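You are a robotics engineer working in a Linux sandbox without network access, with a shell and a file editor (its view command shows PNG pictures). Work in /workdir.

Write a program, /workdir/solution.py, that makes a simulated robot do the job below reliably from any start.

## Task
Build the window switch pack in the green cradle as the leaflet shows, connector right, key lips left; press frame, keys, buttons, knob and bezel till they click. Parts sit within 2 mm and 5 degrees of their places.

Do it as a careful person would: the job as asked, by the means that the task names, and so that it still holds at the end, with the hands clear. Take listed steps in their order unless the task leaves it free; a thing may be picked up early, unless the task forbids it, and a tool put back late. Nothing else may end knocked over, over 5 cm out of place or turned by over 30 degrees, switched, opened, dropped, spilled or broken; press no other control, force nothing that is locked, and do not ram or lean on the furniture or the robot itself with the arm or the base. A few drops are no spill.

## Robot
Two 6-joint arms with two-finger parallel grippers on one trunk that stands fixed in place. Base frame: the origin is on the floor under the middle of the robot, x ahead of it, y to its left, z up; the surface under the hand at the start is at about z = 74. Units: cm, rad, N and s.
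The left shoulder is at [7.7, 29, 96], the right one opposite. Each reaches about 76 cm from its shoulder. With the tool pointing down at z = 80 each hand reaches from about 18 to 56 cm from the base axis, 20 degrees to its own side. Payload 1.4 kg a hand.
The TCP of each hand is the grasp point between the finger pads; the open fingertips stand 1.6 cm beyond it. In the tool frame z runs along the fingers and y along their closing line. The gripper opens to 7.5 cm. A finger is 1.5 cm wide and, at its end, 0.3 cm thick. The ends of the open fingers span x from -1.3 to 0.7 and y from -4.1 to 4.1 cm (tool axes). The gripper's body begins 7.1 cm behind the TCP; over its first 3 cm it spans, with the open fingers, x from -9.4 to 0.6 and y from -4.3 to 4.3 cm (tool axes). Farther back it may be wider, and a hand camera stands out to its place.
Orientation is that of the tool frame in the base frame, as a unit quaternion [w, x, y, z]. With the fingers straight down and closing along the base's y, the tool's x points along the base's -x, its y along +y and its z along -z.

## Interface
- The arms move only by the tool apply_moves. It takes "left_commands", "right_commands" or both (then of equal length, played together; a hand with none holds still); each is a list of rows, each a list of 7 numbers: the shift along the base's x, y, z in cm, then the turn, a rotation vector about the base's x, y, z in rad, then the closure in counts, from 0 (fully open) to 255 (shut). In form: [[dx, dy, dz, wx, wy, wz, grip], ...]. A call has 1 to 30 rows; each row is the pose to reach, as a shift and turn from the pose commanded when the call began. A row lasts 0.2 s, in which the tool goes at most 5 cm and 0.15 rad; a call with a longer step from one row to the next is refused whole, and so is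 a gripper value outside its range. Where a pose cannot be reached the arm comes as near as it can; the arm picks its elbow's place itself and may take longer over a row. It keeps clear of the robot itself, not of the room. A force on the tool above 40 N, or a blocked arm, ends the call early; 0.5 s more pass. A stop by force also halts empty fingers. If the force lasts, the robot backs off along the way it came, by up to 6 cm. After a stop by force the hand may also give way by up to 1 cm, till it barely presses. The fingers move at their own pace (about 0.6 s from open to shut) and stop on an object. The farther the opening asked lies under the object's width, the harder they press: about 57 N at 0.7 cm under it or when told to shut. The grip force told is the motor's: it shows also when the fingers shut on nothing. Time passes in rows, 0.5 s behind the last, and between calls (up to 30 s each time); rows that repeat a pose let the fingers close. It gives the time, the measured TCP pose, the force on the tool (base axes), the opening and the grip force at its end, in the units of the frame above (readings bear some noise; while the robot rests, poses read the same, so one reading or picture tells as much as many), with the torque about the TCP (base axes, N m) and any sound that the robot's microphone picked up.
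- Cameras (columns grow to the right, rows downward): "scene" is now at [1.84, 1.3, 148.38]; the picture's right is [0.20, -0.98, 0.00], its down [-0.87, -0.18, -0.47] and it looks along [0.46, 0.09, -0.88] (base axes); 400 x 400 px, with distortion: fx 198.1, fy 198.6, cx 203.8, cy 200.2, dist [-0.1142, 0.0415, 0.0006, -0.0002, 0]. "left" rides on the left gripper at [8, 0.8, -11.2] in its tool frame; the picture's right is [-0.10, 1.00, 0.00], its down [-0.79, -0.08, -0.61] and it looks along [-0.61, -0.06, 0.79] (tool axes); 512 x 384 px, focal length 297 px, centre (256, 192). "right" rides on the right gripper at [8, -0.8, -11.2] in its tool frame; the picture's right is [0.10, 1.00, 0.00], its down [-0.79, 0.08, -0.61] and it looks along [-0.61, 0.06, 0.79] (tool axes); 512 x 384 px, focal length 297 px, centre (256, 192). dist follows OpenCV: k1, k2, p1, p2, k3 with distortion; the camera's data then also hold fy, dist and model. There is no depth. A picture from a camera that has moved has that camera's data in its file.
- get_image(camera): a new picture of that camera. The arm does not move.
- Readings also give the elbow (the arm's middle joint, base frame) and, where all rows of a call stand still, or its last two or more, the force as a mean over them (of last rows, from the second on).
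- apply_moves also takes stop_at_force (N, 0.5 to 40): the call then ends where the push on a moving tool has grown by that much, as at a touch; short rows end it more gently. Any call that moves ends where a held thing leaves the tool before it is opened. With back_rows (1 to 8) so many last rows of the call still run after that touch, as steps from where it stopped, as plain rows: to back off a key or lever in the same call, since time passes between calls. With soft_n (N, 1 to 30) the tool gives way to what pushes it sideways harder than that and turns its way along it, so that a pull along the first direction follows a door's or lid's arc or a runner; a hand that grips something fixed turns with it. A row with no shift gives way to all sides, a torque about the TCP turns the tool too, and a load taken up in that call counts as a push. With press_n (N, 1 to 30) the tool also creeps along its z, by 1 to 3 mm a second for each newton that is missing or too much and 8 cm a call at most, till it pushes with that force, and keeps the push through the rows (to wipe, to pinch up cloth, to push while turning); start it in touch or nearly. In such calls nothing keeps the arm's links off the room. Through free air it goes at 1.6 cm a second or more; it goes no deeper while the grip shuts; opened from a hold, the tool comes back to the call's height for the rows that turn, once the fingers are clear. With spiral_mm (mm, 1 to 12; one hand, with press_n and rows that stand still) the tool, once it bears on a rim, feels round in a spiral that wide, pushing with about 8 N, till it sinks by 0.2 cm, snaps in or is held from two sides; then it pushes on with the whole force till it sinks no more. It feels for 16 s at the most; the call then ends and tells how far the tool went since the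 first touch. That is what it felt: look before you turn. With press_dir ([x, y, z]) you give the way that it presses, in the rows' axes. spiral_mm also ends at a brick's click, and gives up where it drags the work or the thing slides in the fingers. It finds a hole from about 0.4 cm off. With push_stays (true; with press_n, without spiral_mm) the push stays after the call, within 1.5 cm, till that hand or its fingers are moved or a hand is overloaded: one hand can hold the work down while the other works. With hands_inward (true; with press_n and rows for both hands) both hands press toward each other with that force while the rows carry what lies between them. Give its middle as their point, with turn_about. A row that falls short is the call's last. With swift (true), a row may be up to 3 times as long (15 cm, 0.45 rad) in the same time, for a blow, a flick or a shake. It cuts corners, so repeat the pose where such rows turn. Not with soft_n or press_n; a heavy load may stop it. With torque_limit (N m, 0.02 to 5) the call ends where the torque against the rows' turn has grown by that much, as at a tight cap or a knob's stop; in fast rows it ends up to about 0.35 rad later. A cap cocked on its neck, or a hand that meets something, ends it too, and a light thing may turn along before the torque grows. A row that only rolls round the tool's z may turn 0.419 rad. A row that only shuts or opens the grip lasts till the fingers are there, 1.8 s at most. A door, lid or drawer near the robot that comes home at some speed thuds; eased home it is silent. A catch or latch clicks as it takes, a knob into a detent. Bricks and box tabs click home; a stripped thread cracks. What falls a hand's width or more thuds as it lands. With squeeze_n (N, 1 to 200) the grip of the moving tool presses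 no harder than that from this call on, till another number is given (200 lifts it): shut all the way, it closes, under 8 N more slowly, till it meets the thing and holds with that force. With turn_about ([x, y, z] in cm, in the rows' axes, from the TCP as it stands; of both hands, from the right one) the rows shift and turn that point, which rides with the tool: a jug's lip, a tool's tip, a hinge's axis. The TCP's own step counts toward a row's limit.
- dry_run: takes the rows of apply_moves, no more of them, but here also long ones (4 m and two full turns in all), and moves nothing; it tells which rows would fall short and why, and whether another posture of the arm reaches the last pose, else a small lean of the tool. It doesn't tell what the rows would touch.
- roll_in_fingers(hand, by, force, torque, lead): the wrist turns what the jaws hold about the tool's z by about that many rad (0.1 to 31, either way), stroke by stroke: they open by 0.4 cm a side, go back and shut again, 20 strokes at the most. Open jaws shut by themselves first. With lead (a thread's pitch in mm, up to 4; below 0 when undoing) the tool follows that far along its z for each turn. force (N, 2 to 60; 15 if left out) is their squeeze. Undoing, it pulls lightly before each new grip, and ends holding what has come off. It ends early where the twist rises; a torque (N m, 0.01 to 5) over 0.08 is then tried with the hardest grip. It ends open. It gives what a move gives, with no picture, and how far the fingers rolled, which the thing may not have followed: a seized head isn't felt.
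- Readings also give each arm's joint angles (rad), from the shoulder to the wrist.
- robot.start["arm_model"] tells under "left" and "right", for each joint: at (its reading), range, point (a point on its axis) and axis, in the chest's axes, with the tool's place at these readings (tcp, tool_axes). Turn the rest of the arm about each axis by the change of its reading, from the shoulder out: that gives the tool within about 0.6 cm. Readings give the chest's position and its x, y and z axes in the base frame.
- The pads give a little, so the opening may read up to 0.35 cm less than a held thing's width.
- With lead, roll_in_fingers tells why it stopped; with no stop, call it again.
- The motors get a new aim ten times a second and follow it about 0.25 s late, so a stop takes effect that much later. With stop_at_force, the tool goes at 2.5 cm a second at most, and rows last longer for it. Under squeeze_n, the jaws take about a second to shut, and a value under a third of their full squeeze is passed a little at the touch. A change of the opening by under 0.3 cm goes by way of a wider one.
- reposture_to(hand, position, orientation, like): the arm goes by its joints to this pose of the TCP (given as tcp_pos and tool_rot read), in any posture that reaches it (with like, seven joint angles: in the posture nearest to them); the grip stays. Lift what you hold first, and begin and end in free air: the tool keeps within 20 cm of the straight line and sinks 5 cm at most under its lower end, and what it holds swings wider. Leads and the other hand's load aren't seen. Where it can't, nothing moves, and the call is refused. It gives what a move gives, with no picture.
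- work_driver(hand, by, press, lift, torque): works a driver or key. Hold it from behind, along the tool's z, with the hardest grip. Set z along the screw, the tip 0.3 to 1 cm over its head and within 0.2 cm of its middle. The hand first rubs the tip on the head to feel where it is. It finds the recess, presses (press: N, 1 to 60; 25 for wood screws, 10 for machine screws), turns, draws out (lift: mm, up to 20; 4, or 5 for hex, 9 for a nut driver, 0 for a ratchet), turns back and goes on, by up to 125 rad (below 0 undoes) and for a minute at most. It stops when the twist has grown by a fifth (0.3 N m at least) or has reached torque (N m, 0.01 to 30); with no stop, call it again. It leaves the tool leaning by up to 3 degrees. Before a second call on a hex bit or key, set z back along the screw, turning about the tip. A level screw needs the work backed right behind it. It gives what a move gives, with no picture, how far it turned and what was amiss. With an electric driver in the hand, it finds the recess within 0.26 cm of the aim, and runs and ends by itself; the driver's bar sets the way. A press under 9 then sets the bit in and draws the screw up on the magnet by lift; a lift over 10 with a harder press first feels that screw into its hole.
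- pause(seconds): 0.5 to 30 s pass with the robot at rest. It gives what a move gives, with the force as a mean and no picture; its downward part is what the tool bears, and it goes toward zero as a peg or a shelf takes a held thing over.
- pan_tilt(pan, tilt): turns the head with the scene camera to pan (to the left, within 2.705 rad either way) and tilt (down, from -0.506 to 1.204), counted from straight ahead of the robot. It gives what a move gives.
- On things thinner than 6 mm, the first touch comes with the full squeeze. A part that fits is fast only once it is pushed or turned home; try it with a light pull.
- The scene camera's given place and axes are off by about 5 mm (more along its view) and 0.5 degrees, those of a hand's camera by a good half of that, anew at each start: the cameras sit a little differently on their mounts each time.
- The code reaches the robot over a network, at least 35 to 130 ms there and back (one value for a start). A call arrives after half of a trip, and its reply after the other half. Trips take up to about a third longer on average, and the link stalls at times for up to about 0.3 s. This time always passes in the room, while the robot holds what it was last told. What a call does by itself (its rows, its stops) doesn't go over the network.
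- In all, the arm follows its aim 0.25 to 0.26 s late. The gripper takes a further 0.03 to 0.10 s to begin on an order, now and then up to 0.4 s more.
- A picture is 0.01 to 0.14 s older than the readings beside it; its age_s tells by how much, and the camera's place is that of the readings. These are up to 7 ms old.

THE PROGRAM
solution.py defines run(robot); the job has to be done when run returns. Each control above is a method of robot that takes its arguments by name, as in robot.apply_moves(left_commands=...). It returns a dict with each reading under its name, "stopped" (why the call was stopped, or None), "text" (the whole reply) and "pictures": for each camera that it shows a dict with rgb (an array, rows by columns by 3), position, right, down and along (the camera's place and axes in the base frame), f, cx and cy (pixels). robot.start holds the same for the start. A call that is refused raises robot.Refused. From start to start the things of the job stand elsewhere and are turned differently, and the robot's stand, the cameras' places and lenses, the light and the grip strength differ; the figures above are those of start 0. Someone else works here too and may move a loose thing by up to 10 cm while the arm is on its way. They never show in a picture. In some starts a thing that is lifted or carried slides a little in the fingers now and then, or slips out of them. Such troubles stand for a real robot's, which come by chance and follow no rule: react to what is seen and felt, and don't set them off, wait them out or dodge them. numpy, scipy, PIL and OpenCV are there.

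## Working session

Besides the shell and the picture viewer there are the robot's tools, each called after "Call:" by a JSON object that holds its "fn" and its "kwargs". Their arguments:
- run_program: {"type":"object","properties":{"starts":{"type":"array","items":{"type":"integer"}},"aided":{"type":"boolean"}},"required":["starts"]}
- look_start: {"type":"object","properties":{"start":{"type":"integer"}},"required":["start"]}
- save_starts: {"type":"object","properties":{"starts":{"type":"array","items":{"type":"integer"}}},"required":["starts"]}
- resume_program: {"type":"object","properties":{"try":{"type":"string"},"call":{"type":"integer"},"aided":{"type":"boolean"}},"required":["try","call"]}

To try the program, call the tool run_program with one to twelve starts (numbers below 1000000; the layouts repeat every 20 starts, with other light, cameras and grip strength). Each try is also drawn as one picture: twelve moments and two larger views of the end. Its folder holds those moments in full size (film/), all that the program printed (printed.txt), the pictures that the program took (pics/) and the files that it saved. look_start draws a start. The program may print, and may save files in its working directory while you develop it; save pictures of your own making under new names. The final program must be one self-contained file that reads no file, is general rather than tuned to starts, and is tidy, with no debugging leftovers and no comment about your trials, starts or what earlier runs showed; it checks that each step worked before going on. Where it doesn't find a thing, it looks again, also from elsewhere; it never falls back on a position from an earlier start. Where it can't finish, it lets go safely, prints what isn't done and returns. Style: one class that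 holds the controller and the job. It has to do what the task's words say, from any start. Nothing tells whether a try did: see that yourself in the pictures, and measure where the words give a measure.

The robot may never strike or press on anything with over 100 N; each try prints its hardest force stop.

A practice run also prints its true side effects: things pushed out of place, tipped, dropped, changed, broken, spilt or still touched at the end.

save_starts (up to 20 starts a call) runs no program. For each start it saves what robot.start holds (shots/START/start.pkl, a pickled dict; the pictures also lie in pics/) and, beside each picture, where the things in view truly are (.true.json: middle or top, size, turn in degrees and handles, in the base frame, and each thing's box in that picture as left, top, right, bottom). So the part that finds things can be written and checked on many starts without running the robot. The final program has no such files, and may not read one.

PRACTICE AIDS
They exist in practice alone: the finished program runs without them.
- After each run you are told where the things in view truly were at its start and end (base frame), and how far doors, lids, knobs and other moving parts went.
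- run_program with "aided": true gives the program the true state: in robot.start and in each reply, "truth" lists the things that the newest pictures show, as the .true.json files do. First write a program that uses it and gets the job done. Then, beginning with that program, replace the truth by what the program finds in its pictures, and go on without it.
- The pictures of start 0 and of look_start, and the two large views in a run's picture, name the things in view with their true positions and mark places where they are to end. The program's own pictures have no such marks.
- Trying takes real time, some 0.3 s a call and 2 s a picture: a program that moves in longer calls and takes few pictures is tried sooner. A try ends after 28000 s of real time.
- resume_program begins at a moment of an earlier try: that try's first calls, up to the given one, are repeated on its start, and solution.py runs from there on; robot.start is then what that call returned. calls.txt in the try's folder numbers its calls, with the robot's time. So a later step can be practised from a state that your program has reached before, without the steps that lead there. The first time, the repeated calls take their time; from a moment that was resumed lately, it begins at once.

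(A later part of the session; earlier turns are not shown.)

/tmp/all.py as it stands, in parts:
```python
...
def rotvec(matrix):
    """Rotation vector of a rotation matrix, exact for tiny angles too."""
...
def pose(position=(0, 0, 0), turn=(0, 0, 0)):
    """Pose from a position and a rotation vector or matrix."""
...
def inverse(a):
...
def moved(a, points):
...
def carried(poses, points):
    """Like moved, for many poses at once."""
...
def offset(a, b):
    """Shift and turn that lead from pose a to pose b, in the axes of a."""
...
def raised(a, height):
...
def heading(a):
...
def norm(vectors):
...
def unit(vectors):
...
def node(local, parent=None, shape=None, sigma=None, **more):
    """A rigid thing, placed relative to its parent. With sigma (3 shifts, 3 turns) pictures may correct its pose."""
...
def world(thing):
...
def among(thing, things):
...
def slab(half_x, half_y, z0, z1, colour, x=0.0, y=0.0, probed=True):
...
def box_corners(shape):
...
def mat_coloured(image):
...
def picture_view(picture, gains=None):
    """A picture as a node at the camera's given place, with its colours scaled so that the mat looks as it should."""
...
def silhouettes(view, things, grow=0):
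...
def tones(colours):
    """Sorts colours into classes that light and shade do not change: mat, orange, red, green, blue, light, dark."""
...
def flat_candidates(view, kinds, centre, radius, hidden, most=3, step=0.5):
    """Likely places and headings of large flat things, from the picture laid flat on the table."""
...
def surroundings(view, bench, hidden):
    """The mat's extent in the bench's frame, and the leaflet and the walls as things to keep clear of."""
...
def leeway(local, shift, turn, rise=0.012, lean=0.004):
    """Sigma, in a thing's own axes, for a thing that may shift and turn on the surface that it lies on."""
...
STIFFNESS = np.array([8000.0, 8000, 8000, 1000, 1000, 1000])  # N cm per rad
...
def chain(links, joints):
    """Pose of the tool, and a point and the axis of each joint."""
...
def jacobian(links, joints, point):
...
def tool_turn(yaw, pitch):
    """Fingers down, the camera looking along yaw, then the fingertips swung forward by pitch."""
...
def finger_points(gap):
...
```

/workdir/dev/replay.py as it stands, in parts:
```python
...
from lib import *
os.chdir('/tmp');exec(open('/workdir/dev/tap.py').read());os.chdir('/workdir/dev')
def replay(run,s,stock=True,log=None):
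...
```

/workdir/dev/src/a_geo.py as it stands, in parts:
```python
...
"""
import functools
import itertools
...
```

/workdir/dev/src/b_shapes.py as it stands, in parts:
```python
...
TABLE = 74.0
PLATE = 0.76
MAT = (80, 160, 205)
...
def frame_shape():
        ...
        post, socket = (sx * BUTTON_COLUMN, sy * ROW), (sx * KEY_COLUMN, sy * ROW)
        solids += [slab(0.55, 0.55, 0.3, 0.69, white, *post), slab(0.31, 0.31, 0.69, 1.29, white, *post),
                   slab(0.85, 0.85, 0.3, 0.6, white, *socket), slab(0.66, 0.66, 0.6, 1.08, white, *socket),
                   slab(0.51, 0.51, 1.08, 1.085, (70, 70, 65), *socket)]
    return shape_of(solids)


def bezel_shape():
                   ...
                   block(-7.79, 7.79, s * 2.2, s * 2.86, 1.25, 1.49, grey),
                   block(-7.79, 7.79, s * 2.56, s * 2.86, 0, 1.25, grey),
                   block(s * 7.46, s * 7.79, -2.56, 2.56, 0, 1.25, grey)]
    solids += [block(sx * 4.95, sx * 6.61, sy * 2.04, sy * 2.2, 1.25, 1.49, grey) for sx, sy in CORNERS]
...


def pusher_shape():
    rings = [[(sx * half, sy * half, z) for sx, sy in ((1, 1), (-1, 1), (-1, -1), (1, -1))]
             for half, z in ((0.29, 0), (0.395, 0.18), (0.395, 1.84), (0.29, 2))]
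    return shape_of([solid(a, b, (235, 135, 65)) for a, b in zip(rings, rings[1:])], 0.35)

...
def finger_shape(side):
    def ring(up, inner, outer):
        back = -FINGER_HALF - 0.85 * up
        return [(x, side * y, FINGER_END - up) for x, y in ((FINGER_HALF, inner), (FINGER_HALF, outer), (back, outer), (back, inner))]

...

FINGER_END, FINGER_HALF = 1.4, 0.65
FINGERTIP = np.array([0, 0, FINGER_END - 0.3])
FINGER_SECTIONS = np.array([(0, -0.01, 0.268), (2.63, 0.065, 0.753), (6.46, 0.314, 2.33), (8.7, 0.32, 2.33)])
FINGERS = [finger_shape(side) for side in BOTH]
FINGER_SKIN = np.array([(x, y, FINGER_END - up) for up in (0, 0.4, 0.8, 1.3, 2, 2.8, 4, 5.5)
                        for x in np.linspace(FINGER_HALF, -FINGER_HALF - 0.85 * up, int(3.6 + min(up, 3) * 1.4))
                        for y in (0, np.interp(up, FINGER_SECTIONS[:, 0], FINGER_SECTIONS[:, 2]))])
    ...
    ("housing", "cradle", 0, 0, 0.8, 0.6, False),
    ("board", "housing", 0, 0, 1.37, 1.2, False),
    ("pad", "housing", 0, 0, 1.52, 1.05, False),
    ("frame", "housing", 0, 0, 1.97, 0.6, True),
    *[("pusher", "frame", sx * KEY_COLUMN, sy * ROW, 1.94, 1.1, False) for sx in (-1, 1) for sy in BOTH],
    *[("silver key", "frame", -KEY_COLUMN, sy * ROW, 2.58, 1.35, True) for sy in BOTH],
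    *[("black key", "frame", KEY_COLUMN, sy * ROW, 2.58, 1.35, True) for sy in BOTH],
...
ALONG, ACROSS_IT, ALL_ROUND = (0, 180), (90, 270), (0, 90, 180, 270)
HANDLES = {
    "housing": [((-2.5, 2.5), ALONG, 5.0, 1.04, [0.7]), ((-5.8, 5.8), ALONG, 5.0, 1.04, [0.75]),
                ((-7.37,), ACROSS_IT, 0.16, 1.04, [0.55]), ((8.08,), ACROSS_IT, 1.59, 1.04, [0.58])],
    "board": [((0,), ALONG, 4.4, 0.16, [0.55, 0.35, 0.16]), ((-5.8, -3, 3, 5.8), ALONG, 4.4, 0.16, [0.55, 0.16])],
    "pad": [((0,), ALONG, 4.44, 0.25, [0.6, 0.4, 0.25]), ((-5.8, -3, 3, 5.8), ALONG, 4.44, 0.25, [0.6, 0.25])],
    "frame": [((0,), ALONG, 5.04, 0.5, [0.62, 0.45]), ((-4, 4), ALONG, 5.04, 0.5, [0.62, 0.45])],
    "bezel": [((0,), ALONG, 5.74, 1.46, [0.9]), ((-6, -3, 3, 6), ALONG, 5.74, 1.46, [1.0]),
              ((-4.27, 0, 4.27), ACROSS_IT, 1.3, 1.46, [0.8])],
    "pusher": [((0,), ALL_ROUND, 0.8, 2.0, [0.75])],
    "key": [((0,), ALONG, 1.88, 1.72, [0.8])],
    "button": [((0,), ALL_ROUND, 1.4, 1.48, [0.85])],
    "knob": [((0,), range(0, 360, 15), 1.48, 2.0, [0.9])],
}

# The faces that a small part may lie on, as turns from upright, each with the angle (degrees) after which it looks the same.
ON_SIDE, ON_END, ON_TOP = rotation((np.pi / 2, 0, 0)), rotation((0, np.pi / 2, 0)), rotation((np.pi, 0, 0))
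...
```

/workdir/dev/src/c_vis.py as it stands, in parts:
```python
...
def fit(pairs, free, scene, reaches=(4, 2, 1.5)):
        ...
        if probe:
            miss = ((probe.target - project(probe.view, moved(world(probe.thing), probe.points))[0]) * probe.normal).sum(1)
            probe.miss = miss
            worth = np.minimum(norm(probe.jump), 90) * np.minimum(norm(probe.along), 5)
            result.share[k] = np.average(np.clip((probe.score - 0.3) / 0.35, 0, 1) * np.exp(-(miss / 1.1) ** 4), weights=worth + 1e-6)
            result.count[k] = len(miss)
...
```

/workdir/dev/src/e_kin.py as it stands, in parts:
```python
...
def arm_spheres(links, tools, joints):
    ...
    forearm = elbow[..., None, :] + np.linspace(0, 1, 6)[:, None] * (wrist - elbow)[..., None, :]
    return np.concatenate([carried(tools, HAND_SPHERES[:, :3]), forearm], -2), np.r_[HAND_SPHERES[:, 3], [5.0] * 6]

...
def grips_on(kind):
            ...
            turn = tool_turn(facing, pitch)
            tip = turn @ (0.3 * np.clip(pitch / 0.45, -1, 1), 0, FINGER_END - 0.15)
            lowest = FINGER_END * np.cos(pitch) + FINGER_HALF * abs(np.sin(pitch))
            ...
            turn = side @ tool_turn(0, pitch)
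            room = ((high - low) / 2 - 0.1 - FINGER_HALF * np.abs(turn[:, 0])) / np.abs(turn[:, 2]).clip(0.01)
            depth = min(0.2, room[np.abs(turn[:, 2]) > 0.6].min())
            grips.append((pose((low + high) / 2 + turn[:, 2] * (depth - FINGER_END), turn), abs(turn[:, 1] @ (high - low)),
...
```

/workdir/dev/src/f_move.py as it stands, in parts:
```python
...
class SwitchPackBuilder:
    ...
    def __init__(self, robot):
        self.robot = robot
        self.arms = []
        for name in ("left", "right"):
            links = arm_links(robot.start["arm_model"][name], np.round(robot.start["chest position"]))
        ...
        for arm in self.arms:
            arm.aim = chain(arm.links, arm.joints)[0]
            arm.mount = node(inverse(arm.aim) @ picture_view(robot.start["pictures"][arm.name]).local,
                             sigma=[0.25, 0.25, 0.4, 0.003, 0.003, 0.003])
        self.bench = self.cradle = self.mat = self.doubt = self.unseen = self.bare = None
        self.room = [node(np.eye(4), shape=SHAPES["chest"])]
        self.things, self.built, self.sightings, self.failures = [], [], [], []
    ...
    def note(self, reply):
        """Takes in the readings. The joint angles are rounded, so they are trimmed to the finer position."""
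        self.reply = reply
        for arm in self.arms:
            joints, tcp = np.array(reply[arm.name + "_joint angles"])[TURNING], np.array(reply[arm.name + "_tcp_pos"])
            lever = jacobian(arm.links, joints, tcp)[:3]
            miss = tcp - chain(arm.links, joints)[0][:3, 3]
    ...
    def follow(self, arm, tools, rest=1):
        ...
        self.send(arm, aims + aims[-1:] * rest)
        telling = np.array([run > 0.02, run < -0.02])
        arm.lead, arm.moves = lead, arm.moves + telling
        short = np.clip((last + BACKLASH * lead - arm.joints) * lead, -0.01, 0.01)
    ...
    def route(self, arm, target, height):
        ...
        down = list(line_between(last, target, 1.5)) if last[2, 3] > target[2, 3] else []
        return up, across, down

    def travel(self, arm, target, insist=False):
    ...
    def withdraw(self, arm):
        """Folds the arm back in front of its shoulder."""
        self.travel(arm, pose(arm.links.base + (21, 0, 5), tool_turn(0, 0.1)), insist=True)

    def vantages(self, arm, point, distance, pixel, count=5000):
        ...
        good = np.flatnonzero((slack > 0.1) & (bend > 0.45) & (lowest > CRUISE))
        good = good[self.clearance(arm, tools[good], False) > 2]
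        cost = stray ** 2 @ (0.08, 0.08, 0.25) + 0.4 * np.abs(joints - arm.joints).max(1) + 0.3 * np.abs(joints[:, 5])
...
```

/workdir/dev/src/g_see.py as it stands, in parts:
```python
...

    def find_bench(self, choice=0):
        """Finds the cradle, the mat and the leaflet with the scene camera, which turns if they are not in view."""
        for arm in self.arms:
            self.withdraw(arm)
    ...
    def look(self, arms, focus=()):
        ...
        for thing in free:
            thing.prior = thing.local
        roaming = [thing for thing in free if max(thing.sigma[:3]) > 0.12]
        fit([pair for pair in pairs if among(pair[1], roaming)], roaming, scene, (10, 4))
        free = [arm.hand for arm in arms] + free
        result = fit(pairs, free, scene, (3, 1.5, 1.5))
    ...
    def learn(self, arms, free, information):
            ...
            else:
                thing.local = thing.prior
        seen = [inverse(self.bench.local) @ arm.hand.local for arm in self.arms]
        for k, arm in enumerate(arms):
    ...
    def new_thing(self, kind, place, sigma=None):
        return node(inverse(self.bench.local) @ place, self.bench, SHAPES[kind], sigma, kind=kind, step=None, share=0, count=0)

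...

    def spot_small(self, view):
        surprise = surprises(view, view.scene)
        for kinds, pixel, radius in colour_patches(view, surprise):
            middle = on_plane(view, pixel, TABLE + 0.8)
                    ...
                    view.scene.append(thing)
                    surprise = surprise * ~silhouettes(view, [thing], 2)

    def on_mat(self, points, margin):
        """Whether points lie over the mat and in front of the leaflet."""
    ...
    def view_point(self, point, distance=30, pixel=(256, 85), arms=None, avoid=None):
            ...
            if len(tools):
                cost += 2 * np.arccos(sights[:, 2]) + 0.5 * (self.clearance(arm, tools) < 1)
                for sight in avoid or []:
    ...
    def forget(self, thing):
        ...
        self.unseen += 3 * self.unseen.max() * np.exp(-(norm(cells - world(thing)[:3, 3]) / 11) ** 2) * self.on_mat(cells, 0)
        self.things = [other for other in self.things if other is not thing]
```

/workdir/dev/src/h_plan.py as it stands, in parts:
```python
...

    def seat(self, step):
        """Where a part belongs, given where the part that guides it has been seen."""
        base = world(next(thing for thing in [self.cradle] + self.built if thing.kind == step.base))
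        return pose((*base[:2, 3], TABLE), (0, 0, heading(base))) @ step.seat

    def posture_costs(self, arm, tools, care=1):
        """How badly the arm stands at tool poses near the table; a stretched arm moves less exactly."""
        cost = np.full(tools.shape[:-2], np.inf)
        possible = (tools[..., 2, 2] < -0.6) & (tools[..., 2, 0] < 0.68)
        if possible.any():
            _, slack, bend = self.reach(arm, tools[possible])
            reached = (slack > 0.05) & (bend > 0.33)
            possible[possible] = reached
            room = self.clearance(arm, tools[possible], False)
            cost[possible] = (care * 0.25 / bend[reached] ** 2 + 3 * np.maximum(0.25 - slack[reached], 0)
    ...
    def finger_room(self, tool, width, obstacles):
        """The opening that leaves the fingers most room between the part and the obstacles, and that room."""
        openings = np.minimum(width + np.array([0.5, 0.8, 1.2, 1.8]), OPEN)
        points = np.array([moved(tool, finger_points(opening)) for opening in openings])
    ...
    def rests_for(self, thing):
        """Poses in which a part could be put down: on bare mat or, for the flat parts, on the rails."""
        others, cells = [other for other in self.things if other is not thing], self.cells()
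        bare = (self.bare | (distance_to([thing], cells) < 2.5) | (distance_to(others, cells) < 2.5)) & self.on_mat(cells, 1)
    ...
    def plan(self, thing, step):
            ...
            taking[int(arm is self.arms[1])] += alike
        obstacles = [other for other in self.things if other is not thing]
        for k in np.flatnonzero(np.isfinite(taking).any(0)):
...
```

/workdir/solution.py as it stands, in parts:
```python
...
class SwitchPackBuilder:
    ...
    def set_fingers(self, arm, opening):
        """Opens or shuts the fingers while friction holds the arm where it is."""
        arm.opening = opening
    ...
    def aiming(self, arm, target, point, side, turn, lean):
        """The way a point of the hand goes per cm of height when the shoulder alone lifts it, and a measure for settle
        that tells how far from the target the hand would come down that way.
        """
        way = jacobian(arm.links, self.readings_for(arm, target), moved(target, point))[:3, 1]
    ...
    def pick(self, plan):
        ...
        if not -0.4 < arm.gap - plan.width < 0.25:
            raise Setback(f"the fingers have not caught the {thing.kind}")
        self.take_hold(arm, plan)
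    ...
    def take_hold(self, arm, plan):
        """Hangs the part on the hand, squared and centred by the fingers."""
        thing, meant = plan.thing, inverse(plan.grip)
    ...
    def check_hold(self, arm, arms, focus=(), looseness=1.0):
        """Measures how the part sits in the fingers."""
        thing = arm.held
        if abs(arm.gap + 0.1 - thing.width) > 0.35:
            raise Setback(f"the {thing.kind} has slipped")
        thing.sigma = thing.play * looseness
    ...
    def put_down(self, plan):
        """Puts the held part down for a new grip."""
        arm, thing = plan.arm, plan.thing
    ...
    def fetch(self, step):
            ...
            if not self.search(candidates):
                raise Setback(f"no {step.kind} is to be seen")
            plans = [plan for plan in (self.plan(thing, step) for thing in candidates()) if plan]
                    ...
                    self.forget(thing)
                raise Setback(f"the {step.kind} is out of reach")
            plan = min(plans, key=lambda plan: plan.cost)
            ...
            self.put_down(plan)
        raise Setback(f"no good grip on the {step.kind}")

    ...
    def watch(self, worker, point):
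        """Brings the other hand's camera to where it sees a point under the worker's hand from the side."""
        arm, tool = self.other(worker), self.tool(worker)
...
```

View /tmp/m.png

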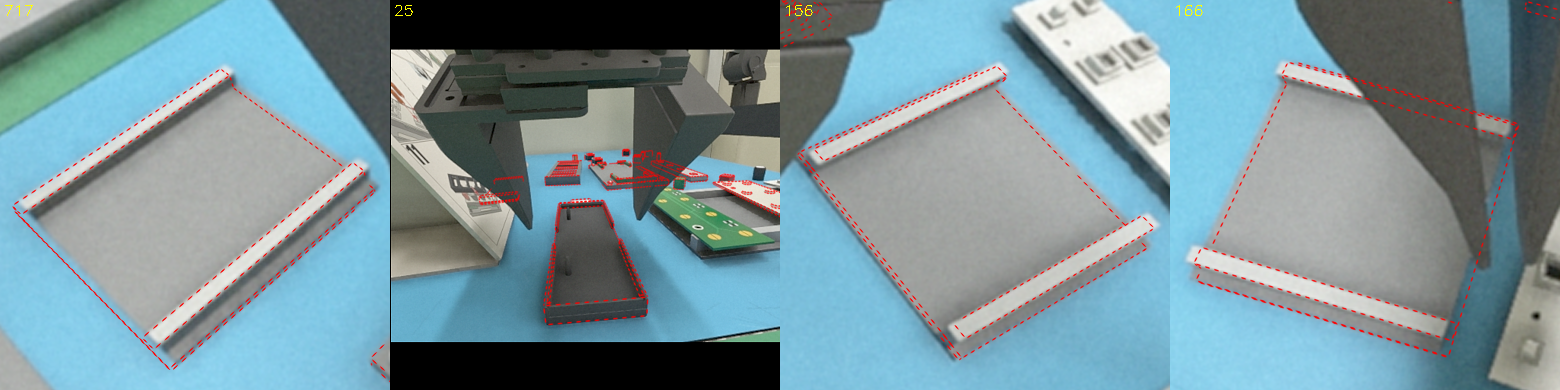

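```bash
cd /workdir/dev; cat > /tmp/a.py <<'E'
import sys;sys.path.insert(0,'/workdir/dev')
from ed import *
# ---- shapes
sub('b','PLATE = 0.76','PLATE = 0.75')
sub('b','slab(0.55, 0.55, 0.3, 0.69, white, *post), slab(0.31, 0.31, 0.69, 1.29,','slab(0.55, 0.55, 0.3, 0.7, white, *post), slab(0.31, 0.31, 0.7, 1.3,')
sub('b','0.3, 0.6, white, *socket), slab(0.66, 0.66, 0.6, 1.08,','0.3, 0.62, white, *socket), slab(0.67, 0.67, 0.62, 1.09,')
sub('b','slab(0.51, 0.51, 1.08, 1.085,','slab(0.525, 0.525, 1.09, 1.095,')
sub('b','s * 2.56, s * 2.86, 0','s * 2.44, s * 2.86, 0');sub('b','s * 7.46, s * 7.79, -2.56, 2.56','s * 7.25, s * 7.79, -2.44, 2.44')
sub('b','(0.395, 0.18)','(0.395, 0.24)')
sub('b','"board", "housing", 0, 0, 1.37','"board", "housing", 0, 0, 1.38');sub('b','ROW, 1.94, 1.1','ROW, 1.93, 1.1');sub('b','0, 0, 1.97, 0.6','0, 0, 1.96, 0.6')
s=open(path('b')).read().replace('2.58, 1.35, True','2.58, 0.55, True');open(path('b'),'w').write(s)
sub('b','''        back = -FINGER_HALF - 0.85 * up
''','''        back = -FINGER_HALF - 0.85 * (up - FINGER_SECTIONS[0, 0])
''')
sub('b','FINGER_END, FINGER_HALF = 1.4, 0.65','FINGER_END, FINGER_HALF = 1.62, 0.65')
sub('b','FINGER_END - 0.3])','FINGER_END - 0.4])')
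sub('b','[(0, -0.01, 0.268), (2.63, 0.065, 0.753), (6.46, 0.314, 2.33), (8.7, 0.32, 2.33)]','[(0.22, -0.01, 0.268), (2.85, 0.065, 0.753), (6.68, 0.314, 2.33), (8.92, 0.32, 2.33)]')
sub('b','-FINGER_HALF - 0.85 * up, int(','-FINGER_HALF - 0.8 * up, int(')
s=open(path('b')).read();a=s.index('HANDLES = {');b=s.index('# The faces that')
s=s[:a]+'''HANDLES = {
    "housing": [((-2.5, 2.5), ALONG, 5.0, 1.15, [0.9]), ((-5.8, 5.8), ALONG, 5.0, 1.15, [0.95]),
                ((-7.32,), ACROSS_IT, 0.16, 1.15, [0.55]), ((8.05,), ACROSS_IT, 1.62, 1.15, [0.58])],
    "board": [((0,), ALONG, 4.4, 0.16, [0.6, 0.4, 0.16]), ((-5.8, -3, 3, 5.8), ALONG, 4.4, 0.16, [0.65, 0.16])],
    "pad": [((0,), ALONG, 4.42, 0.22, [0.7, 0.45, 0.22]), ((-5.8, -3, 3, 5.8), ALONG, 4.42, 0.22, [0.7, 0.22])],
    "frame": [((0,), ALONG, 5.0, 0.3, [0.65, 0.3]), ((-4, 4), ALONG, 5.0, 0.3, [0.7, 0.3])],
    "bezel": [((0,), ALONG, 5.72, 1.49, [1.05]), ((-6, -3, 3, 6), ALONG, 5.72, 1.49, [1.2]),
              ((-4.27, 0, 4.27), ACROSS_IT, 1.3, 1.49, [0.9])],
    "pusher": [((0,), ALL_ROUND, 0.8, 2.0, [0.95])],
    "key": [((0,), ALONG, 1.88, 1.76, [1.05])],
    "button": [((0,), ALL_ROUND, 1.4, 1.47, [1.0])],
    "knob": [((0,), range(0, 360, 15), 1.48, 2.05, [1.15])],
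}

'''+s[b:];open(path('b'),'w').write(s)
# ---- fit tolerance
sub('c','''            miss = ((probe.target - project(probe.view, moved(world(probe.thing), probe.points))[0]) * probe.normal).sum(1)
            probe.miss = miss
''','''            pixel, depth = project(probe.view, moved(world(probe.thing), probe.points))
            miss = ((probe.target - pixel) * probe.normal).sum(1) / np.hypot(1, 0.04 * probe.view.focal / depth)
            probe.miss = miss
''')
sub('c','np.exp(-(miss / 1.1) ** 4)','np.exp(-miss ** 4)')
put('d','''
def shadowed(view, centres, radii, things=()):
    """The pixels that spheres or large things cover."""
    rows, columns = view.image.shape[:2]
    pixels = np.stack(np.meshgrid(np.arange(1.5, columns, 4), np.arange(1.5, rows, 4)), -1)
    sights = centres - world(view)[:3, 3]
    covered = (unit(rays(view, pixels)) @ sights.T > np.sqrt(np.maximum(norm(sights) ** 2 - radii ** 2, 0))).any(2)
    covered |= cast(view, things, pixels.reshape(-1, 2))[2].reshape(covered.shape) >= 0
    return np.kron(covered, np.ones((4, 4), bool))
''')
sub('e','''    return np.concatenate([carried(tools, HAND_SPHERES[:, :3]), forearm], -2), np.r_[HAND_SPHERES[:, 3], [5.0] * 6]''',
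'''    upper_arm = links.base + np.linspace(0, 0.75, 4)[:, None] * (elbow - links.base)[..., None, :]
    centres = np.concatenate([carried(tools, HAND_SPHERES[:, :3]), forearm, upper_arm], -2)
    return centres, np.r_[HAND_SPHERES[:, 3], [5.0] * 10]''')
sub('e','depth = min(0.2, room[np.abs(turn[:, 2]) > 0.6].min())','depth = min(0.4, room[np.abs(turn[:, 2]) > 0.6].min())')
sub('e','((high - low) / 2 - 0.1 - FINGER_HALF','((high - low) / 2 - FINGER_HALF')
sub('e','0, FINGER_END - 0.15)','0, FINGER_END - 0.35)')
# ---- moving
sub('f','''            arm.aim = chain(arm.links, arm.joints)[0]
            arm.mount = node(inverse(arm.aim) @ picture_view(robot.start["pictures"][arm.name]).local,
                             sigma=[0.25, 0.25, 0.4, 0.003, 0.003, 0.003])
        self.bench = self.cradle = self.mat = self.doubt = self.unseen = self.bare = None
''','''            camera = picture_view(robot.start["pictures"][arm.name]).local
            arm.mount = node(inverse(chain(arm.links, arm.joints)[0]) @ camera, sigma=[0.25, 0.25, 0.4] + [0.003] * 3)
            arm.aim = arm.joints
        self.bench = self.cradle = self.mat = self.doubt = self.clutter = self.promise = self.bare = None
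''')
sub('f','''        self.robot = robot
''','''        self.robot = robot
        self.snaps = self.pops = 0
''')
sub('f','''        self.reply = reply
''','''        self.reply = reply
        self.snaps += reply.get("heard", "").count("snap")
        self.pops += reply.get("heard", "").count("pop")
''')
put('f','''
    def send(self, arm, aims):
        """Sends aims for the joints, one a row, with more rows between them where a step would be too long."""
        def steps(a, b):
            step = offset(chain(arm.links, a)[0], chain(arm.links, b)[0])
            stops = np.linspace(a, b, int(max(norm(step[:3]) / 4.9, norm(step[3:]) / 0.147)) + 2)
            return [b] if len(stops) == 2 else [aim for pair in itertools.pairwise(stops) for aim in steps(*pair)]

        lowest = np.maximum(arm.links.limits[:, 0] + 0.01, np.where(np.arange(6) == 2, arm.links.crook + 0.15, -9))
        aims = [arm.aim, *np.clip(aims, lowest, arm.links.limits[:, 1] - 0.01)]
        aims = [aim for pair in itertools.pairwise(aims) for aim in steps(*pair)]
        for batch in np.array_split(aims, (len(aims) + 29) // 30):
            start, *goals = (chain(arm.links, aim)[0] for aim in [arm.aim, *batch])
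            rows = [[*map(float, goal[:3, 3] - start[:3, 3]), *map(float, rotvec(goal[:3, :3] @ start[:3, :3].T)),
                     round(255 * (1 - arm.opening / OPEN))] for goal in goals]
            self.note(self.robot.apply_moves(**{arm.name + "_commands": rows}))
            arm.aim = batch[-1]
            if self.reply["stopped"] or any("out of reach" in key for key in self.reply):
                arm.aim, arm.adrift = arm.joints, True
                raise Setback(f"the {arm.name} arm stopped short: {self.reply['stopped'] or 'out of reach'}")

    def anchor(self, arm):
        """Rows count from the last aim; this sets that aim to a known pose."""
        joints, tool = arm.joints, chain(arm.links, arm.joints)[0]
        turn = rotvec(tool[:3, :3])
        quaternion = [np.cos(norm(turn) / 2), *unit(turn) * np.sin(norm(turn) / 2)]
        self.note(self.robot.reposture_to(hand=arm.name, position=tool[:3, 3].tolist(), orientation=[*map(float, quaternion)],
                                          like=self.reply[arm.name + "_joint angles"]))
        arm.aim, arm.adrift = joints, False

    def clearance(self, arm, tools):
        """How far the arm and its hand stay from the room, for each tool pose."""
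        centres, radii = self.outline(arm, tools)
        return (distance_to(self.room, centres) - radii).min(-1)

    def separation(self, arm, tools, rise=0):
        """How much farther than needed the arm stays from the other one (risen by so much), for each tool pose."""
        centres, radii = self.outline(arm, tools)
        others, other_radii = self.outline(self.other(arm), raised(self.tool(self.other(arm)), rise))
        return ((norm(centres[..., None, :] - others) - 1.25 * other_radii).min(-1) - 1.25 * radii).min(-1) - 2

    def best_route(self, arm, target):
        """The lowest route that is within reach and keeps clear of the room and of the other arm."""
        def trouble(tools):
            margins = [self.clearance(arm, tools) - 1, self.separation(arm, tools), 20 * self.reach(arm, tools)[1]]
            return -np.minimum(margins, 0).min(1).sum()

        routes = [self.route(arm, target, CRUISE + extra) for extra in (0, 6, 14)]
        return routes[np.argmin([trouble(route) + 0.2 * k for k, route in enumerate(routes)])]

    def is_clear(self, arm, route):
        """Whether a route keeps off the other arm, or at least comes no nearer to it."""
        separation = self.separation(arm, route)
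        return separation.min() > min(separation[0] - 0.7, 0)

    def travel(self, arm, target, insist=False):
        """Takes the hand to a pose through free air; the other arm makes way if need be."""
        if arm.adrift:
            if self.tool(arm)[2, 3] < CRUISE + 2:
                self.lift_off(arm, CRUISE + 3 - self.tool(arm)[2, 3])
            self.anchor(arm)
        if not insist and not self.is_clear(arm, np.array([*self.best_route(arm, target), raised(target, -2.5)])):
            self.withdraw(self.other(arm))
        self.follow(arm, self.best_route(arm, target), 2)
''')
sub('f','        return up, across, down\n','        return np.array(up + across + down)\n')
sub('f','good = good[self.clearance(arm, tools[good], False) > 2]','good = good[self.clearance(arm, tools[good]) > 2.5]')
sub('f','''        telling = np.array([run > 0.02, run < -0.02])
''','''        telling = np.array([run > 0.02, run < -0.02]) & (not arm.adrift)
''')
sub('f','''        self.travel(arm, pose(arm.links.base + (21, 0, 5), tool_turn(0, 0.1)), insist=True)''','''        folded = pose(arm.links.base + (21, 0, 5), tool_turn(0, 0.1))
        if norm(folded[:3, 3] - self.tool(arm)[:3, 3]) > 3:
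            self.travel(arm, folded, insist=True)''')
sub('h','self.clearance(arm, tools[possible], False)','self.clearance(arm, tools[possible])')
sub('h','np.array([0.5, 0.8, 1.2, 1.8])','np.array([0.35, 0.6, 0.9, 1.3, 1.8])')
# ---- seeing
put('g','''
    def overview(self):
        """A picture from the scene camera, and the pixels in it that the arms may hide."""
        view = picture_view(self.robot.get_image(camera="scene")["pictures"]["scene"])
        return view, np.any([shadowed(view, *self.outline(arm, self.tool(arm))) for arm in self.arms], 0)

    def find_bench(self, choice):
        """Finds the cradle, the mat and the leaflet with the scene camera, which turns if they are not in view.

        choice tells how many of the likeliest places for the cradle have proved wrong.
        """
        for arm in self.arms:
            self.withdraw(arm)
        pan, tilt = self.robot.start["head pan, tilt"]
        for turn in (0, 0.6, -0.6):
            if turn:
                self.note(self.robot.pan_tilt(pan=pan + turn, tilt=tilt))
            view, hidden = self.overview()
            mat = mat_coloured(view.soft) & (view.soft[..., 2] > 90)
            pixels = np.argwhere(ndimage.binary_opening(mat, np.ones((5, 5))))[:, ::-1]
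            if len(pixels) < 800:
                continue
            within = cv2.fillConvexPoly(np.zeros(mat.shape, np.uint8), cv2.convexHull(pixels.astype(np.int32)), 1) > 0
            middle = np.median(on_plane(view, pixels, TABLE), 0)
            for _, place in flat_candidates(view, ["cradle"], middle, 40, hidden & ~mat | ~within)[choice:]:
                facing_away = place[:2, 1] @ place[:2, 3] < 0
                self.bench = node(pose((*place[:2, 3], TABLE), (0, 0, heading(place) + np.pi * facing_away)))
                self.cradle = node(pose((0, 0, PLATE)), self.bench, SHAPES["cradle"], kind="cradle", step=None)
                self.mat, bounds = surroundings(view, self.bench, hidden & ~mat)
                self.things, self.room, self.sightings = [self.cradle], self.room[:1] + bounds, []
                self.promise = self.nearness(self.bench.local[:3, 3], 30)
                self.clutter, self.bare = np.full(self.promise.shape, 0.1), np.zeros(self.promise.shape, bool)
                self.survey(view, hidden)
                return self.calibrate()
        raise Setback("the cradle is not in view")

    def survey(self, view, hidden):
        """Notes where the scene camera shows something on the mat that is not known."""
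        level = np.log(view.soft + 20)
        tint = level - level.mean(2, keepdims=True) * 0.75
        mat = cv2.erode(mat_coloured(view.soft).astype(np.float32), np.ones((3, 3)))[..., None]
        usual = cv2.GaussianBlur(tint * mat, (0, 0), 7) / (cv2.GaussianBlur(mat, (0, 0), 7)[..., None] + 1e-6)
        view.usable = view.usable * ~hidden
        self.chart(view, np.clip(norm(tint - usual) * 8 - 1, 0, 1) * ~silhouettes(view, self.things, 4), 150)

    def chart(self, view, surprise, reach):
        """Notes for the cells of the mat in view whether they are bare, and whether something unknown lies there."""
        points = self.cells()[:, :, None] + [(x, y, 0) for x, y in itertools.product(np.linspace(-0.8, 0.8, 5), repeat=2)]
        pixels, depth = project(view, points)
        usable = sample(view.usable, pixels) * (depth > 5) * (depth < reach)
        odd = np.clip(10 * (sample(np.float32(surprise), pixels) * usable).mean(2) - 0.3, 0, 1)
        whole = usable.min(2) > 0.5
        self.clutter = np.where(whole, odd, np.maximum(self.clutter, odd))
        self.bare[whole] = (sample(tones(view.soft)[..., 0], pixels).mean(2) - odd)[whole] > 0.93

    def attach(self, arm, view):
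        """Puts the view on the hand, and masks the fingers, the other arm, the robot's chest and the leaflet."""
        if len(arm.views) < 4 and not arm.held and arm.opening > 2:
            self.fit_mount(arm, view)
        view.parent, view.local = arm.hand, arm.mount.local
        other = self.other(arm)
        view.usable = view.usable * ~silhouettes(view, arm.fingers + other.fingers, 2)
        view.usable *= ~shadowed(view, *arm_spheres(other.links, self.tool(other), other.joints), self.room[:2])

    def relocate(self, thing, views, scene):
        """Fits a thing that may have moved from several starts, and keeps what agrees best with all the views."""
        origin, sigma, best = thing.local, thing.sigma, (-1,)
        starts = [(np.eye(4), (3, 2)), (np.eye(4), (10, 4, 2))]
        for own in (view for view in views if view.parent is thing.parent):
            tip, camera = moved(inverse(origin), [FINGERTIP, own.local[:3, 3]])
            starts[1:1] = [(pose(unit(camera - tip) * shift), (3, 2)) for shift in (0.25, -0.25, 0.5, -0.5) * (len(views) - 1)]
            starts += [(pose(tip, origin[1, :3] * turn) @ pose(-tip), (10, 4, 2)) for turn in (0.12, -0.12, 0.3, -0.3)]
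        for k, (change, reaches) in enumerate(starts):
            thing.local = thing.prior = origin @ change
            result = fit([(view, thing) for view in views], [thing], scene, reaches)
            weights = np.minimum(result.count, 20)
            score = result.share @ weights / (weights.sum() + 1) - 0.05 * (k > 0) - 0.05 * (reaches[0] > 6)
            best = (score, thing.local, thing.prior, thing.sigma) if score > best[0] else best
            if best[0] > (0.6 if result.count.sum() > 120 else 0.8):
                break
            thing.sigma = np.maximum(sigma, thing.play)
        _, thing.local, thing.prior, thing.sigma = best

    def take_stock(self, view):
        """Forgets the things that the picture does not show where they were, and looks for those not known."""
        gone = [thing for thing in self.things if thing.share < 0.4 and thing.count >= 14 and self.is_loose(thing)
                or thing.share < 0.3 and thing.count >= 60 and thing.kind in STANDS]
        for thing in gone:
            self.forget(thing)
        view.scene = [thing for thing in view.scene if not among(thing, gone)]
        self.spot_large(view, LONG + STANDS[:1])
        self.spot_large(view, STANDS[1:])
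        self.chart(view, self.spot_small(view), 45)

    def search(self, done, views=16):
        """Looks over the mat until done() holds, each time where something unknown is likeliest to lie."""
        sights = []
        for k in range(views):
            if done():
                break
            if k % 4 == 0:
                for arm in self.arms[:k]:
                    self.withdraw(arm)
                self.survey(*self.overview())
            cells = self.cells()
            interest = ndimage.gaussian_filter(self.clutter * self.on_mat(cells, 1.5) + 0.002, 1.5, mode="constant")
            point = cells.reshape(-1, 3)[(np.sqrt(interest) * self.promise).argmax()]
            self.promise *= 1 - 0.7 * self.nearness(point, 7)
            arm = self.view_point(point, avoid=sights)
            del sights[:-2]
            if arm:
                self.take_stock(*self.look([arm]))
        return done()

    def nearness(self, point, radius):
        """For each cell of the mat: 1 near the point, falling to 0 beyond the radius."""
        return self.on_mat(self.cells(), 0) / (1 + (norm((self.cells() - point)[..., :2]) / radius) ** 4)

    def forget(self, thing):
        """Drops a thing from the map; the next search begins around where it was."""
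        near = self.nearness(world(thing)[:3, 3], 11)
        self.promise, self.clutter = np.maximum(self.promise, 1.5 * near), np.maximum(self.clutter, 0.1 * near)
        self.things = [other for other in self.things if other is not thing]
''')
s=open(path('g')).read()
i=s.index('    def overview');j=s.index('    def find_bench')
if i>j:
    a,b=span(s,'overview','    ');t=s[a:b];s=s[:a].rstrip('\n')+s[b:];s=s.replace('    def find_bench',t+'\n\n    def find_bench');open(path('g'),'w').write(s)
sub('g','''            thing.prior = thing.local
        roaming = [thing for thing in free if max(thing.sigma[:3]) > 0.12]
        fit([pair for pair in pairs if among(pair[1], roaming)], roaming, scene, (10, 4))
''','''            thing.before = thing.prior = thing.local
            if max(thing.sigma[:3]) > 0.12 or among(thing, [arm.held for arm in arms]):
                self.relocate(thing, [view for view, other in pairs if other is thing], scene)
''')
sub('g','''                thing.local = thing.prior
        seen =''','''                thing.local = thing.before
        seen =''')
sub('g','kind=kind, step=None, share=0, count=0)','kind=kind, step=None, share=0, count=0, play=0)')
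sub('g','''                    surprise = surprise * ~silhouettes(view, [thing], 2)
''','''                    surprise = surprise * ~silhouettes(view, [thing], 2)
        return surprise
''')
sub('g','''    def spot_small(self, view):
''','''    def spot_small(self, view):
        """Adds the small parts that the picture shows; returns what is still unexplained in it."""
''')
sub('g','0.5 * (self.clearance(arm, tools) < 1)','0.5 * (self.separation(arm, tools) < 0)')
E
python3 /tmp/a.py
cat > src/i_job.py <<'E'

    # ---------------------------------------------------------------------------------------------------- handling

    def set_fingers(self, arm, opening):
        """Opens or shuts the fingers while friction holds the arm where it is."""
        arm.opening = opening
        self.send(arm, [arm.joints + 0.3 * arm.lead * self.friction(arm, arm.joints)] * 5)

    def aiming(self, arm, target, point, side, turn, lean):
        """The way a point of the hand goes per cm of height when the shoulder alone lifts it, and a measure for settle
        that tells how far from the target the hand would come down that way.
        """
        way = jacobian(arm.links, self.readings_for(arm, target), moved(target, point))[:3, 1]
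        measure = np.diag([1 / side, 1 / side, 0, 1 / lean, 1 / lean, 1 / turn])
        measure[:2, 2] = -way[:2] / way[2] / side
        return way / way[2], measure

    def sink(self, arm, point, height, tries=1):
        """Lowers a point of the hand to a height by the shoulder alone, which leaves the other joints where they are."""
        for _ in range(tries):
            place, shoulder = moved(self.tool(arm), point), np.eye(6)[1]
            depth = place[2] - height
            if depth < 0.1:
                break
            arm.lead[1] = 1
            start = arm.joints + arm.lead * self.friction(arm, arm.joints) * (0.5, 1, 0, 0.25, 0.5, 0.5)
            turn = -depth / jacobian(arm.links, arm.joints, place)[2, 1]
            self.send(arm, [start + shoulder * (arm.drag[0] / 2 + turn * part) for part in [*eased(depth / 0.15), 1]])

    def press(self, arm, target, point, force):
        """Moves straight to the target, bears down with a point of the hand and eases off; all joints give way evenly.

        Returns how far the point has stayed above its target.
        """
        tools = line_between(self.tool(arm), target, 0.2)
        loads = np.r_[np.zeros(len(tools)), np.linspace(0, force, 2 + int(force / 3))[1:], force]
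        aims, last = [], arm.joints
        for tool, load in zip([*tools, *[target] * len(loads)], loads):
            joints = self.readings_for(arm, tool)
            lever = jacobian(arm.links, joints, moved(tool, point))[2]
            arm.lead, last = np.clip(arm.lead + (joints - last) / 0.002, -1, 1), joints
            aims.append(joints + arm.lead * self.friction(arm, joints) * (0.5, 1, 1, 1, 0.5, 0.5) - lever * load / STIFFNESS)
        self.send(arm, aims)
        self.send(arm, [(aims[-1] + arm.joints) / 2, arm.joints])
        return (moved(self.tool(arm), point) - moved(target, point))[2]

    def lift_off(self, arm, height):
        self.glide(arm, raised(self.tool(arm), height), 0.7)

    def inspect(self, plan):
        """Brings the open hand over a part and looks at it from there; tells whether it lies as the plan assumes."""
        arm, thing, planned = plan.arm, plan.thing, world(plan.thing)
        arm.opening, _ = self.finger_room(planned @ plan.grip, plan.width, self.besides(thing))
        self.travel(arm, raised(planned @ plan.grip, 2.6))
        thing.sigma = np.maximum(thing.sigma, leeway(thing.local, 0.3, 0.05))
        view, = self.look([arm], [thing])
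        if thing.kind in LONG and thing.share > 0.5:
            self.turn_right_way(view, thing)
        self.take_stock(view)
        if among(thing, self.things) and thing.share < 0.5:
            self.forget(thing)
        change = offset(planned, world(thing))
        return among(thing, self.things) and norm(change[:3]) < 1.2 and norm(change[3:]) < 0.3

    def pick(self, plan):
        """Takes the part that the hand is over, and lifts it."""
        arm, thing = plan.arm, plan.thing
        target = world(thing) @ plan.grip
        self.failures.append((arm, target))
        opening, room = self.finger_room(target, plan.width, self.besides(thing))
        top = moved(world(thing), box_corners(thing.shape))[:, 2].max()
        above = np.clip(top + 0.3 - moved(target, finger_points(0))[:, 2].min(), 0.6, 1.4)
        way, measure = self.aiming(arm, target, FINGERTIP, np.clip(0.4 * room, 0.07, 0.2), 0.04, 0.05)
        arm.opening = opening
        for hover in (raised(target, above), pose(0.15 * way) @ target):
            self.glide(arm, hover)
            self.settle(arm, hover, FINGERTIP, measure, 3)
        self.sink(arm, FINGERTIP, moved(target, FINGERTIP)[2], 3)
        self.set_fingers(arm, 0)
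        if not self.grips(arm, plan.width):
            self.set_fingers(arm, opening)
            self.lift_off(arm, 3)
            raise Setback(f"the fingers have not caught the {thing.kind}")
        self.take_hold(arm, plan)
        self.lift_off(arm, 1.5)
        beneath = self.room[0].shape.high[0] + 1 - moved(self.tool(arm) @ thing.local, box_corners(thing.shape))[:, 0].min()
        if beneath > 0:
            self.glide(arm, pose((beneath, 0, 0)) @ self.tool(arm))
        self.check_hold(arm, [arm])
        self.failures.pop()

    def grips(self, arm, width):
        return abs(arm.gap + 0.1 - width) < 0.35

    def take_hold(self, arm, plan):
        """Hangs the part on the hand, squared and centred by the fingers."""
        thing, meant = plan.thing, inverse(plan.grip)
        found = inverse(self.tool(arm)) @ world(thing) @ plan.grip
        shift = moved(found, FINGERTIP) * (1, 0, 1)
        thing.local = pose(shift, rotvec(found[:3, :3]) * (0, 1, 0)) @ pose(-FINGERTIP) @ meant
        squeezed = np.abs(thing.local[1, :3]) > 0.9
        thing.play = np.r_[np.where(squeezed, 0.03, 0.15), np.where(squeezed, 0.05, 0.015)]
        thing.parent, thing.lit, thing.width, arm.held = arm.hand, thing.kind in LONG, plan.width, thing

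    def check_hold(self, arm, arms, focus=(), looseness=1.0):
        """Measures how the part sits in the fingers."""
        thing = arm.held
        thing.sigma = thing.play * looseness
        if self.grips(arm, thing.width):
            self.look(arms, [thing, *focus])
        if not self.grips(arm, thing.width) or thing.share < 0.3 and thing.count > 10:
            raise Setback(f"the {thing.kind} has slipped")

    def let_go(self, arm):
        """Opens the fingers as far as there is room and lifts the hand; the part belongs to the bench again."""
        thing, arm.held = arm.held, None
        thing.parent, thing.local = self.bench, inverse(self.bench.local) @ self.tool(arm) @ thing.local
        thing.lit, thing.play = True, 0
        self.set_fingers(arm, self.finger_room(self.tool(arm), thing.width, self.besides(thing))[0])
        self.lift_off(arm, 3)

    def put_down(self, arm, rest):
        """Puts the held part down for a new grip."""
        thing = arm.held
        target = rest @ inverse(thing.local)
        self.travel(arm, raised(target, 1.5))
        self.check_hold(arm, [arm], looseness=0.3)
        corners = moved(thing.local, box_corners(thing.shape))
        ground = moved(rest, box_corners(thing.shape))[:, 2].min()
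        self.glide(arm, raised(target, ground + 0.1 - moved(target, corners)[:, 2].min()), 0.3)
        self.sink(arm, corners[moved(self.tool(arm), corners)[:, 2].argmin()], ground - 0.15)
        self.let_go(arm)
        thing.local = inverse(self.bench.local) @ pose((*world(thing)[:2, 3], rest[2, 3]), rest[:3, :3])
        thing.sigma = leeway(thing.local, 0.3, 0.08)
        self.take_stock(*self.look([arm], [thing]))

    def fetch(self, step):
        """Gets a part for the step into a hand, held so that it can be built in. Returns that arm."""
        def candidates():
            return [thing for thing in self.things if self.is_loose(thing) and thing.kind == step.kind]

        for _ in range(8):
            if not self.search(candidates):
                raise Setback(f"no {step.kind} is to be seen")
            plans = [plan for plan in (self.plan(thing, step) for thing in candidates()) if plan]
            if not plans:
                for thing in candidates():
                    self.forget(thing)
                raise Setback(f"the {step.kind} is out of reach")
            plan = min(plans, key=lambda plan: plan.cost)
            if self.inspect(plan):
                self.pick(plan)
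                if plan.rest is None:
                    return plan.arm
                self.put_down(plan.arm, plan.rest)
        raise Setback(f"no good grip on the {step.kind}")

    # ---------------------------------------------------------------------------------------------------- building

    def watch(self, worker, point):
        """Brings the other hand's camera to where it sees a point under the worker's hand from the side."""
        arm, tool = self.other(worker), self.tool(worker)
        tools, sights, cost = self.vantages(arm, point, 20, (256, 105), 15000)
        here = self.tool(arm)
        eye = here @ arm.mount.local
        pixel, depth = project(Record(focal=297, centre=np.array([256, 192])), point, eye)
        if depth > 0 and (np.abs(pixel - (256, 100)) < (190, 55)).all():
            tools, sights = np.concatenate([tools, [here]]), np.vstack([sights, unit(eye[:3, 3] - point)])
            cost = np.r_[cost, 8 * np.log(norm(eye[:3, 3] - point) / 20) ** 2 - 0.3]
        centres, radii = self.outline(worker, raised(tool, -1.5))
        along = np.clip(sights @ (centres - point).T, 0, 25)
        blocked = (radii - norm(point + sights[:, None] * along[..., None] - centres))[:, radii > 1.7].max(1)
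        room = np.minimum(self.separation(arm, tools, -2.5), self.separation(arm, tools, 2))
        own_sight = unit(moved(tool, worker.mount.local[:3, 3]) - point)
        cost = (cost + np.maximum(1 - room, 0) + np.maximum(blocked + 1, 0) + 3 * (sights @ own_sight) ** 4
                + 8 * np.maximum(0.5 - sights[:, 2], 0))
        for vantage in tools[np.argsort(cost)[:15]]:
            if np.array_equal(vantage, here) and arm.opening == NARROW:
                return
            if self.is_clear(arm, self.best_route(arm, vantage)):
                arm.opening = NARROW
                return self.travel(arm, vantage, insist=True)

    def seated_tool(self, arm, step, height=0.0):
        """The hand's pose in which the held part is so high over its place."""
        return raised(self.seat(step), height) @ inverse(arm.held.local)

    def align(self, arm, step, scatter):
        """Brings the held part just over its place by what both cameras show, and lowers it until it should be caught.

        After a miss, scatter (cm) makes it aim a little differently.
        """
        thing, guides = arm.held, [self.cradle, self.base_of(step)]
        aside = pose((*self.random.normal(0, scatter, 2), 0))
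        self.watch(arm, self.seat(step)[:3, 3] + (0, 0, step.entry))
        self.check_hold(arm, self.arms, guides)
        if self.reach(arm, self.seated_tool(arm, step))[1] < 0:
            raise Setback(f"the {thing.kind} has turned in the fingers")
        way, measure = self.aiming(arm, self.seated_tool(arm, step, step.entry), thing.local[:3, 3], 0.05,
                                   *((0.009, 0.03) if step.kind in LONG else (0.04, 0.07)))
        for round_number in range(6):
            hover, point = aside @ pose(0.35 * way) @ self.seated_tool(arm, step, step.entry), thing.local[:3, 3]
            miss = moved(hover, point) - moved(self.tool(arm), point)
            if round_number and self.settle(arm, hover, point, measure, 0) < 1.1 + 0.15 * round_number:
                break
            if miss[2] > 0.3:
                self.lift_off(arm, miss[2] + 0.7)
            if norm(miss) > 0.5 or miss[2] > 0.3:
                self.glide(arm, hover, 0.3)
            self.settle(arm, hover, point, measure, 4)
            self.check_hold(arm, self.arms, guides, 0.3)
        self.sink(arm, thing.local[:3, 3], self.seat(step)[2, 3] + step.entry - 0.2)

    def insert(self, arm, step):
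        """Sets the held part into its place, presses it till it clicks if it is to, and lets it go."""
        self.travel(arm, self.seated_tool(arm, step, step.entry + 1.8))
        for attempt in range(4):
            self.align(arm, step, 0.03 * attempt)
            for force in (1, 5, 10, 16):
                high = self.press(arm, self.seated_tool(arm, step), arm.held.local[:3, 3], force)
                entered = high < 0.65 * step.entry
                if self.has_clicked(step) if step.clicks else entered:
                    return self.let_go(arm)
                if force > 1 and not entered:
                    break
            if entered:
                return self.let_go(arm)
            self.lift_off(arm, step.entry + 1.5 - min(high, step.entry))
        raise Setback(f"the {step.kind} does not go in")

    def has_clicked(self, step):
        """Whether a click has been heard for each part that needs one, up to this step, and none has popped out since."""
        return self.snaps - self.pops >= sum(thing.step.clicks for thing in self.built) + step.clicks

    def tap(self, thing, spot, force):
        """Presses on a spot of a part with the shut fingers."""
        spot = moved(world(thing), spot)
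        yaws, pitches = (a.ravel() for a in np.meshgrid(np.radians(np.arange(0, 360, 10)), np.radians(np.arange(0, 46, 5))))
        tips = np.c_[0.4 * np.minimum(pitches / 0.3, 1), 0 * yaws, 0 * yaws + FINGER_END]
        tools = np.array([pose(spot - turn @ tip, turn) for turn, tip in zip(tool_turn(yaws, pitches), tips)])
        points = carried(tools, finger_points(0))
        room = np.where(points[..., 2] > spot[2] + 0.5, distance_to(self.things, points), 1).min(1)
        costs = np.array([self.posture_costs(arm, tools) + 4 * np.maximum(0.5 - room, 0) for arm in self.arms])
        if np.isinf(costs.min()):
            raise Setback(f"no finger reaches the {thing.kind}")
        side, k = np.unravel_index(costs.argmin(), costs.shape)
        arm, hover = self.arms[side], raised(tools[k], 0.6)
        arm.opening = 0
        self.travel(arm, raised(hover, 1.6))
        self.look([arm], [self.cradle])
        self.glide(arm, hover)
        self.settle(arm, hover, tips[k], np.diag([7, 7, 0, 10, 10, 10]), 3)
        self.press(arm, raised(tools[k], -0.1), tips[k], force)
        self.lift_off(arm, 3)

    def seat_error(self, thing, step):
        """Looks at a part that should be in its place; returns how far from it its corners are, or None if it is not seen."""
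        seat = self.seat(step)
        thing.local, thing.sigma = inverse(self.bench.local) @ seat, np.array([0.13, 0.13, 0.3, 0.05, 0.04, 0.03])
        self.look(self.arms, [thing, self.cradle])
        corners = box_corners(thing.shape)
        return moved(inverse(seat) @ world(thing), corners) - corners if thing.share > 0.5 else None

    def secure(self, thing, step):
        """Makes sure that a part which was let go at its place is home, and presses it there if it is not."""
        def is_home():
            return self.has_clicked(step) if step.clicks else error[:, 2].mean() < 0.2 and error[:, 2].max() < 0.35

        if step.clicks and self.has_clicked(step):
            return
        spots = PRESS_SPOTS[step.kind.split()[-1]]
        for force, spot in [*itertools.product((10, 20) if step.clicks else (3,), spots), (0, None)]:
            error = self.seat_error(thing, step)
            if error is None or norm(error[:, :2]).mean() > 0.3:
                break
            if force and not is_home():
                self.tap(thing, spot, force)
            if is_home():
                return
        raise Setback(f"the {step.kind} is not home")

    def record(self, thing, step):
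        """Makes a part that is home a piece of the pack, and drops what it covers from the map."""
        base, seat = self.base_of(step), self.seat(step)
        guides = any(later.base == step.kind for later in STEPS)
        thing.parent, thing.local, thing.step = base, inverse(world(base)) @ seat, step
        thing.sigma = np.array([0.03, 0.03, 0.01, 0.001, 0.001, 0.004]) if guides else None
        covered = [old for old in self.built if old.kind in ("board", "pad") and step.kind == "frame"
                   or old.kind == "pusher" and norm(old.step.seat[:2, 3] - step.seat[:2, 3]) < 0.1]
        self.things = [other for other in self.besides(thing) if not among(other, covered)] + [thing]
        self.built.append(thing)

    def recover(self):
        """Empties the hands after a setback."""
        self.note(self.robot.pause(seconds=0.5))
        for arm in self.arms:
            thing = arm.held
            if thing and self.grips(arm, thing.width):
                rests = self.rests_for(thing)
                cost = self.posture_costs(arm, rests @ inverse(thing.local)) + 0.03 * norm(rests[:, :3, 3] - self.tool(arm)[:3, 3])
                self.put_down(arm, rests[cost.argmin()])
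            elif thing:
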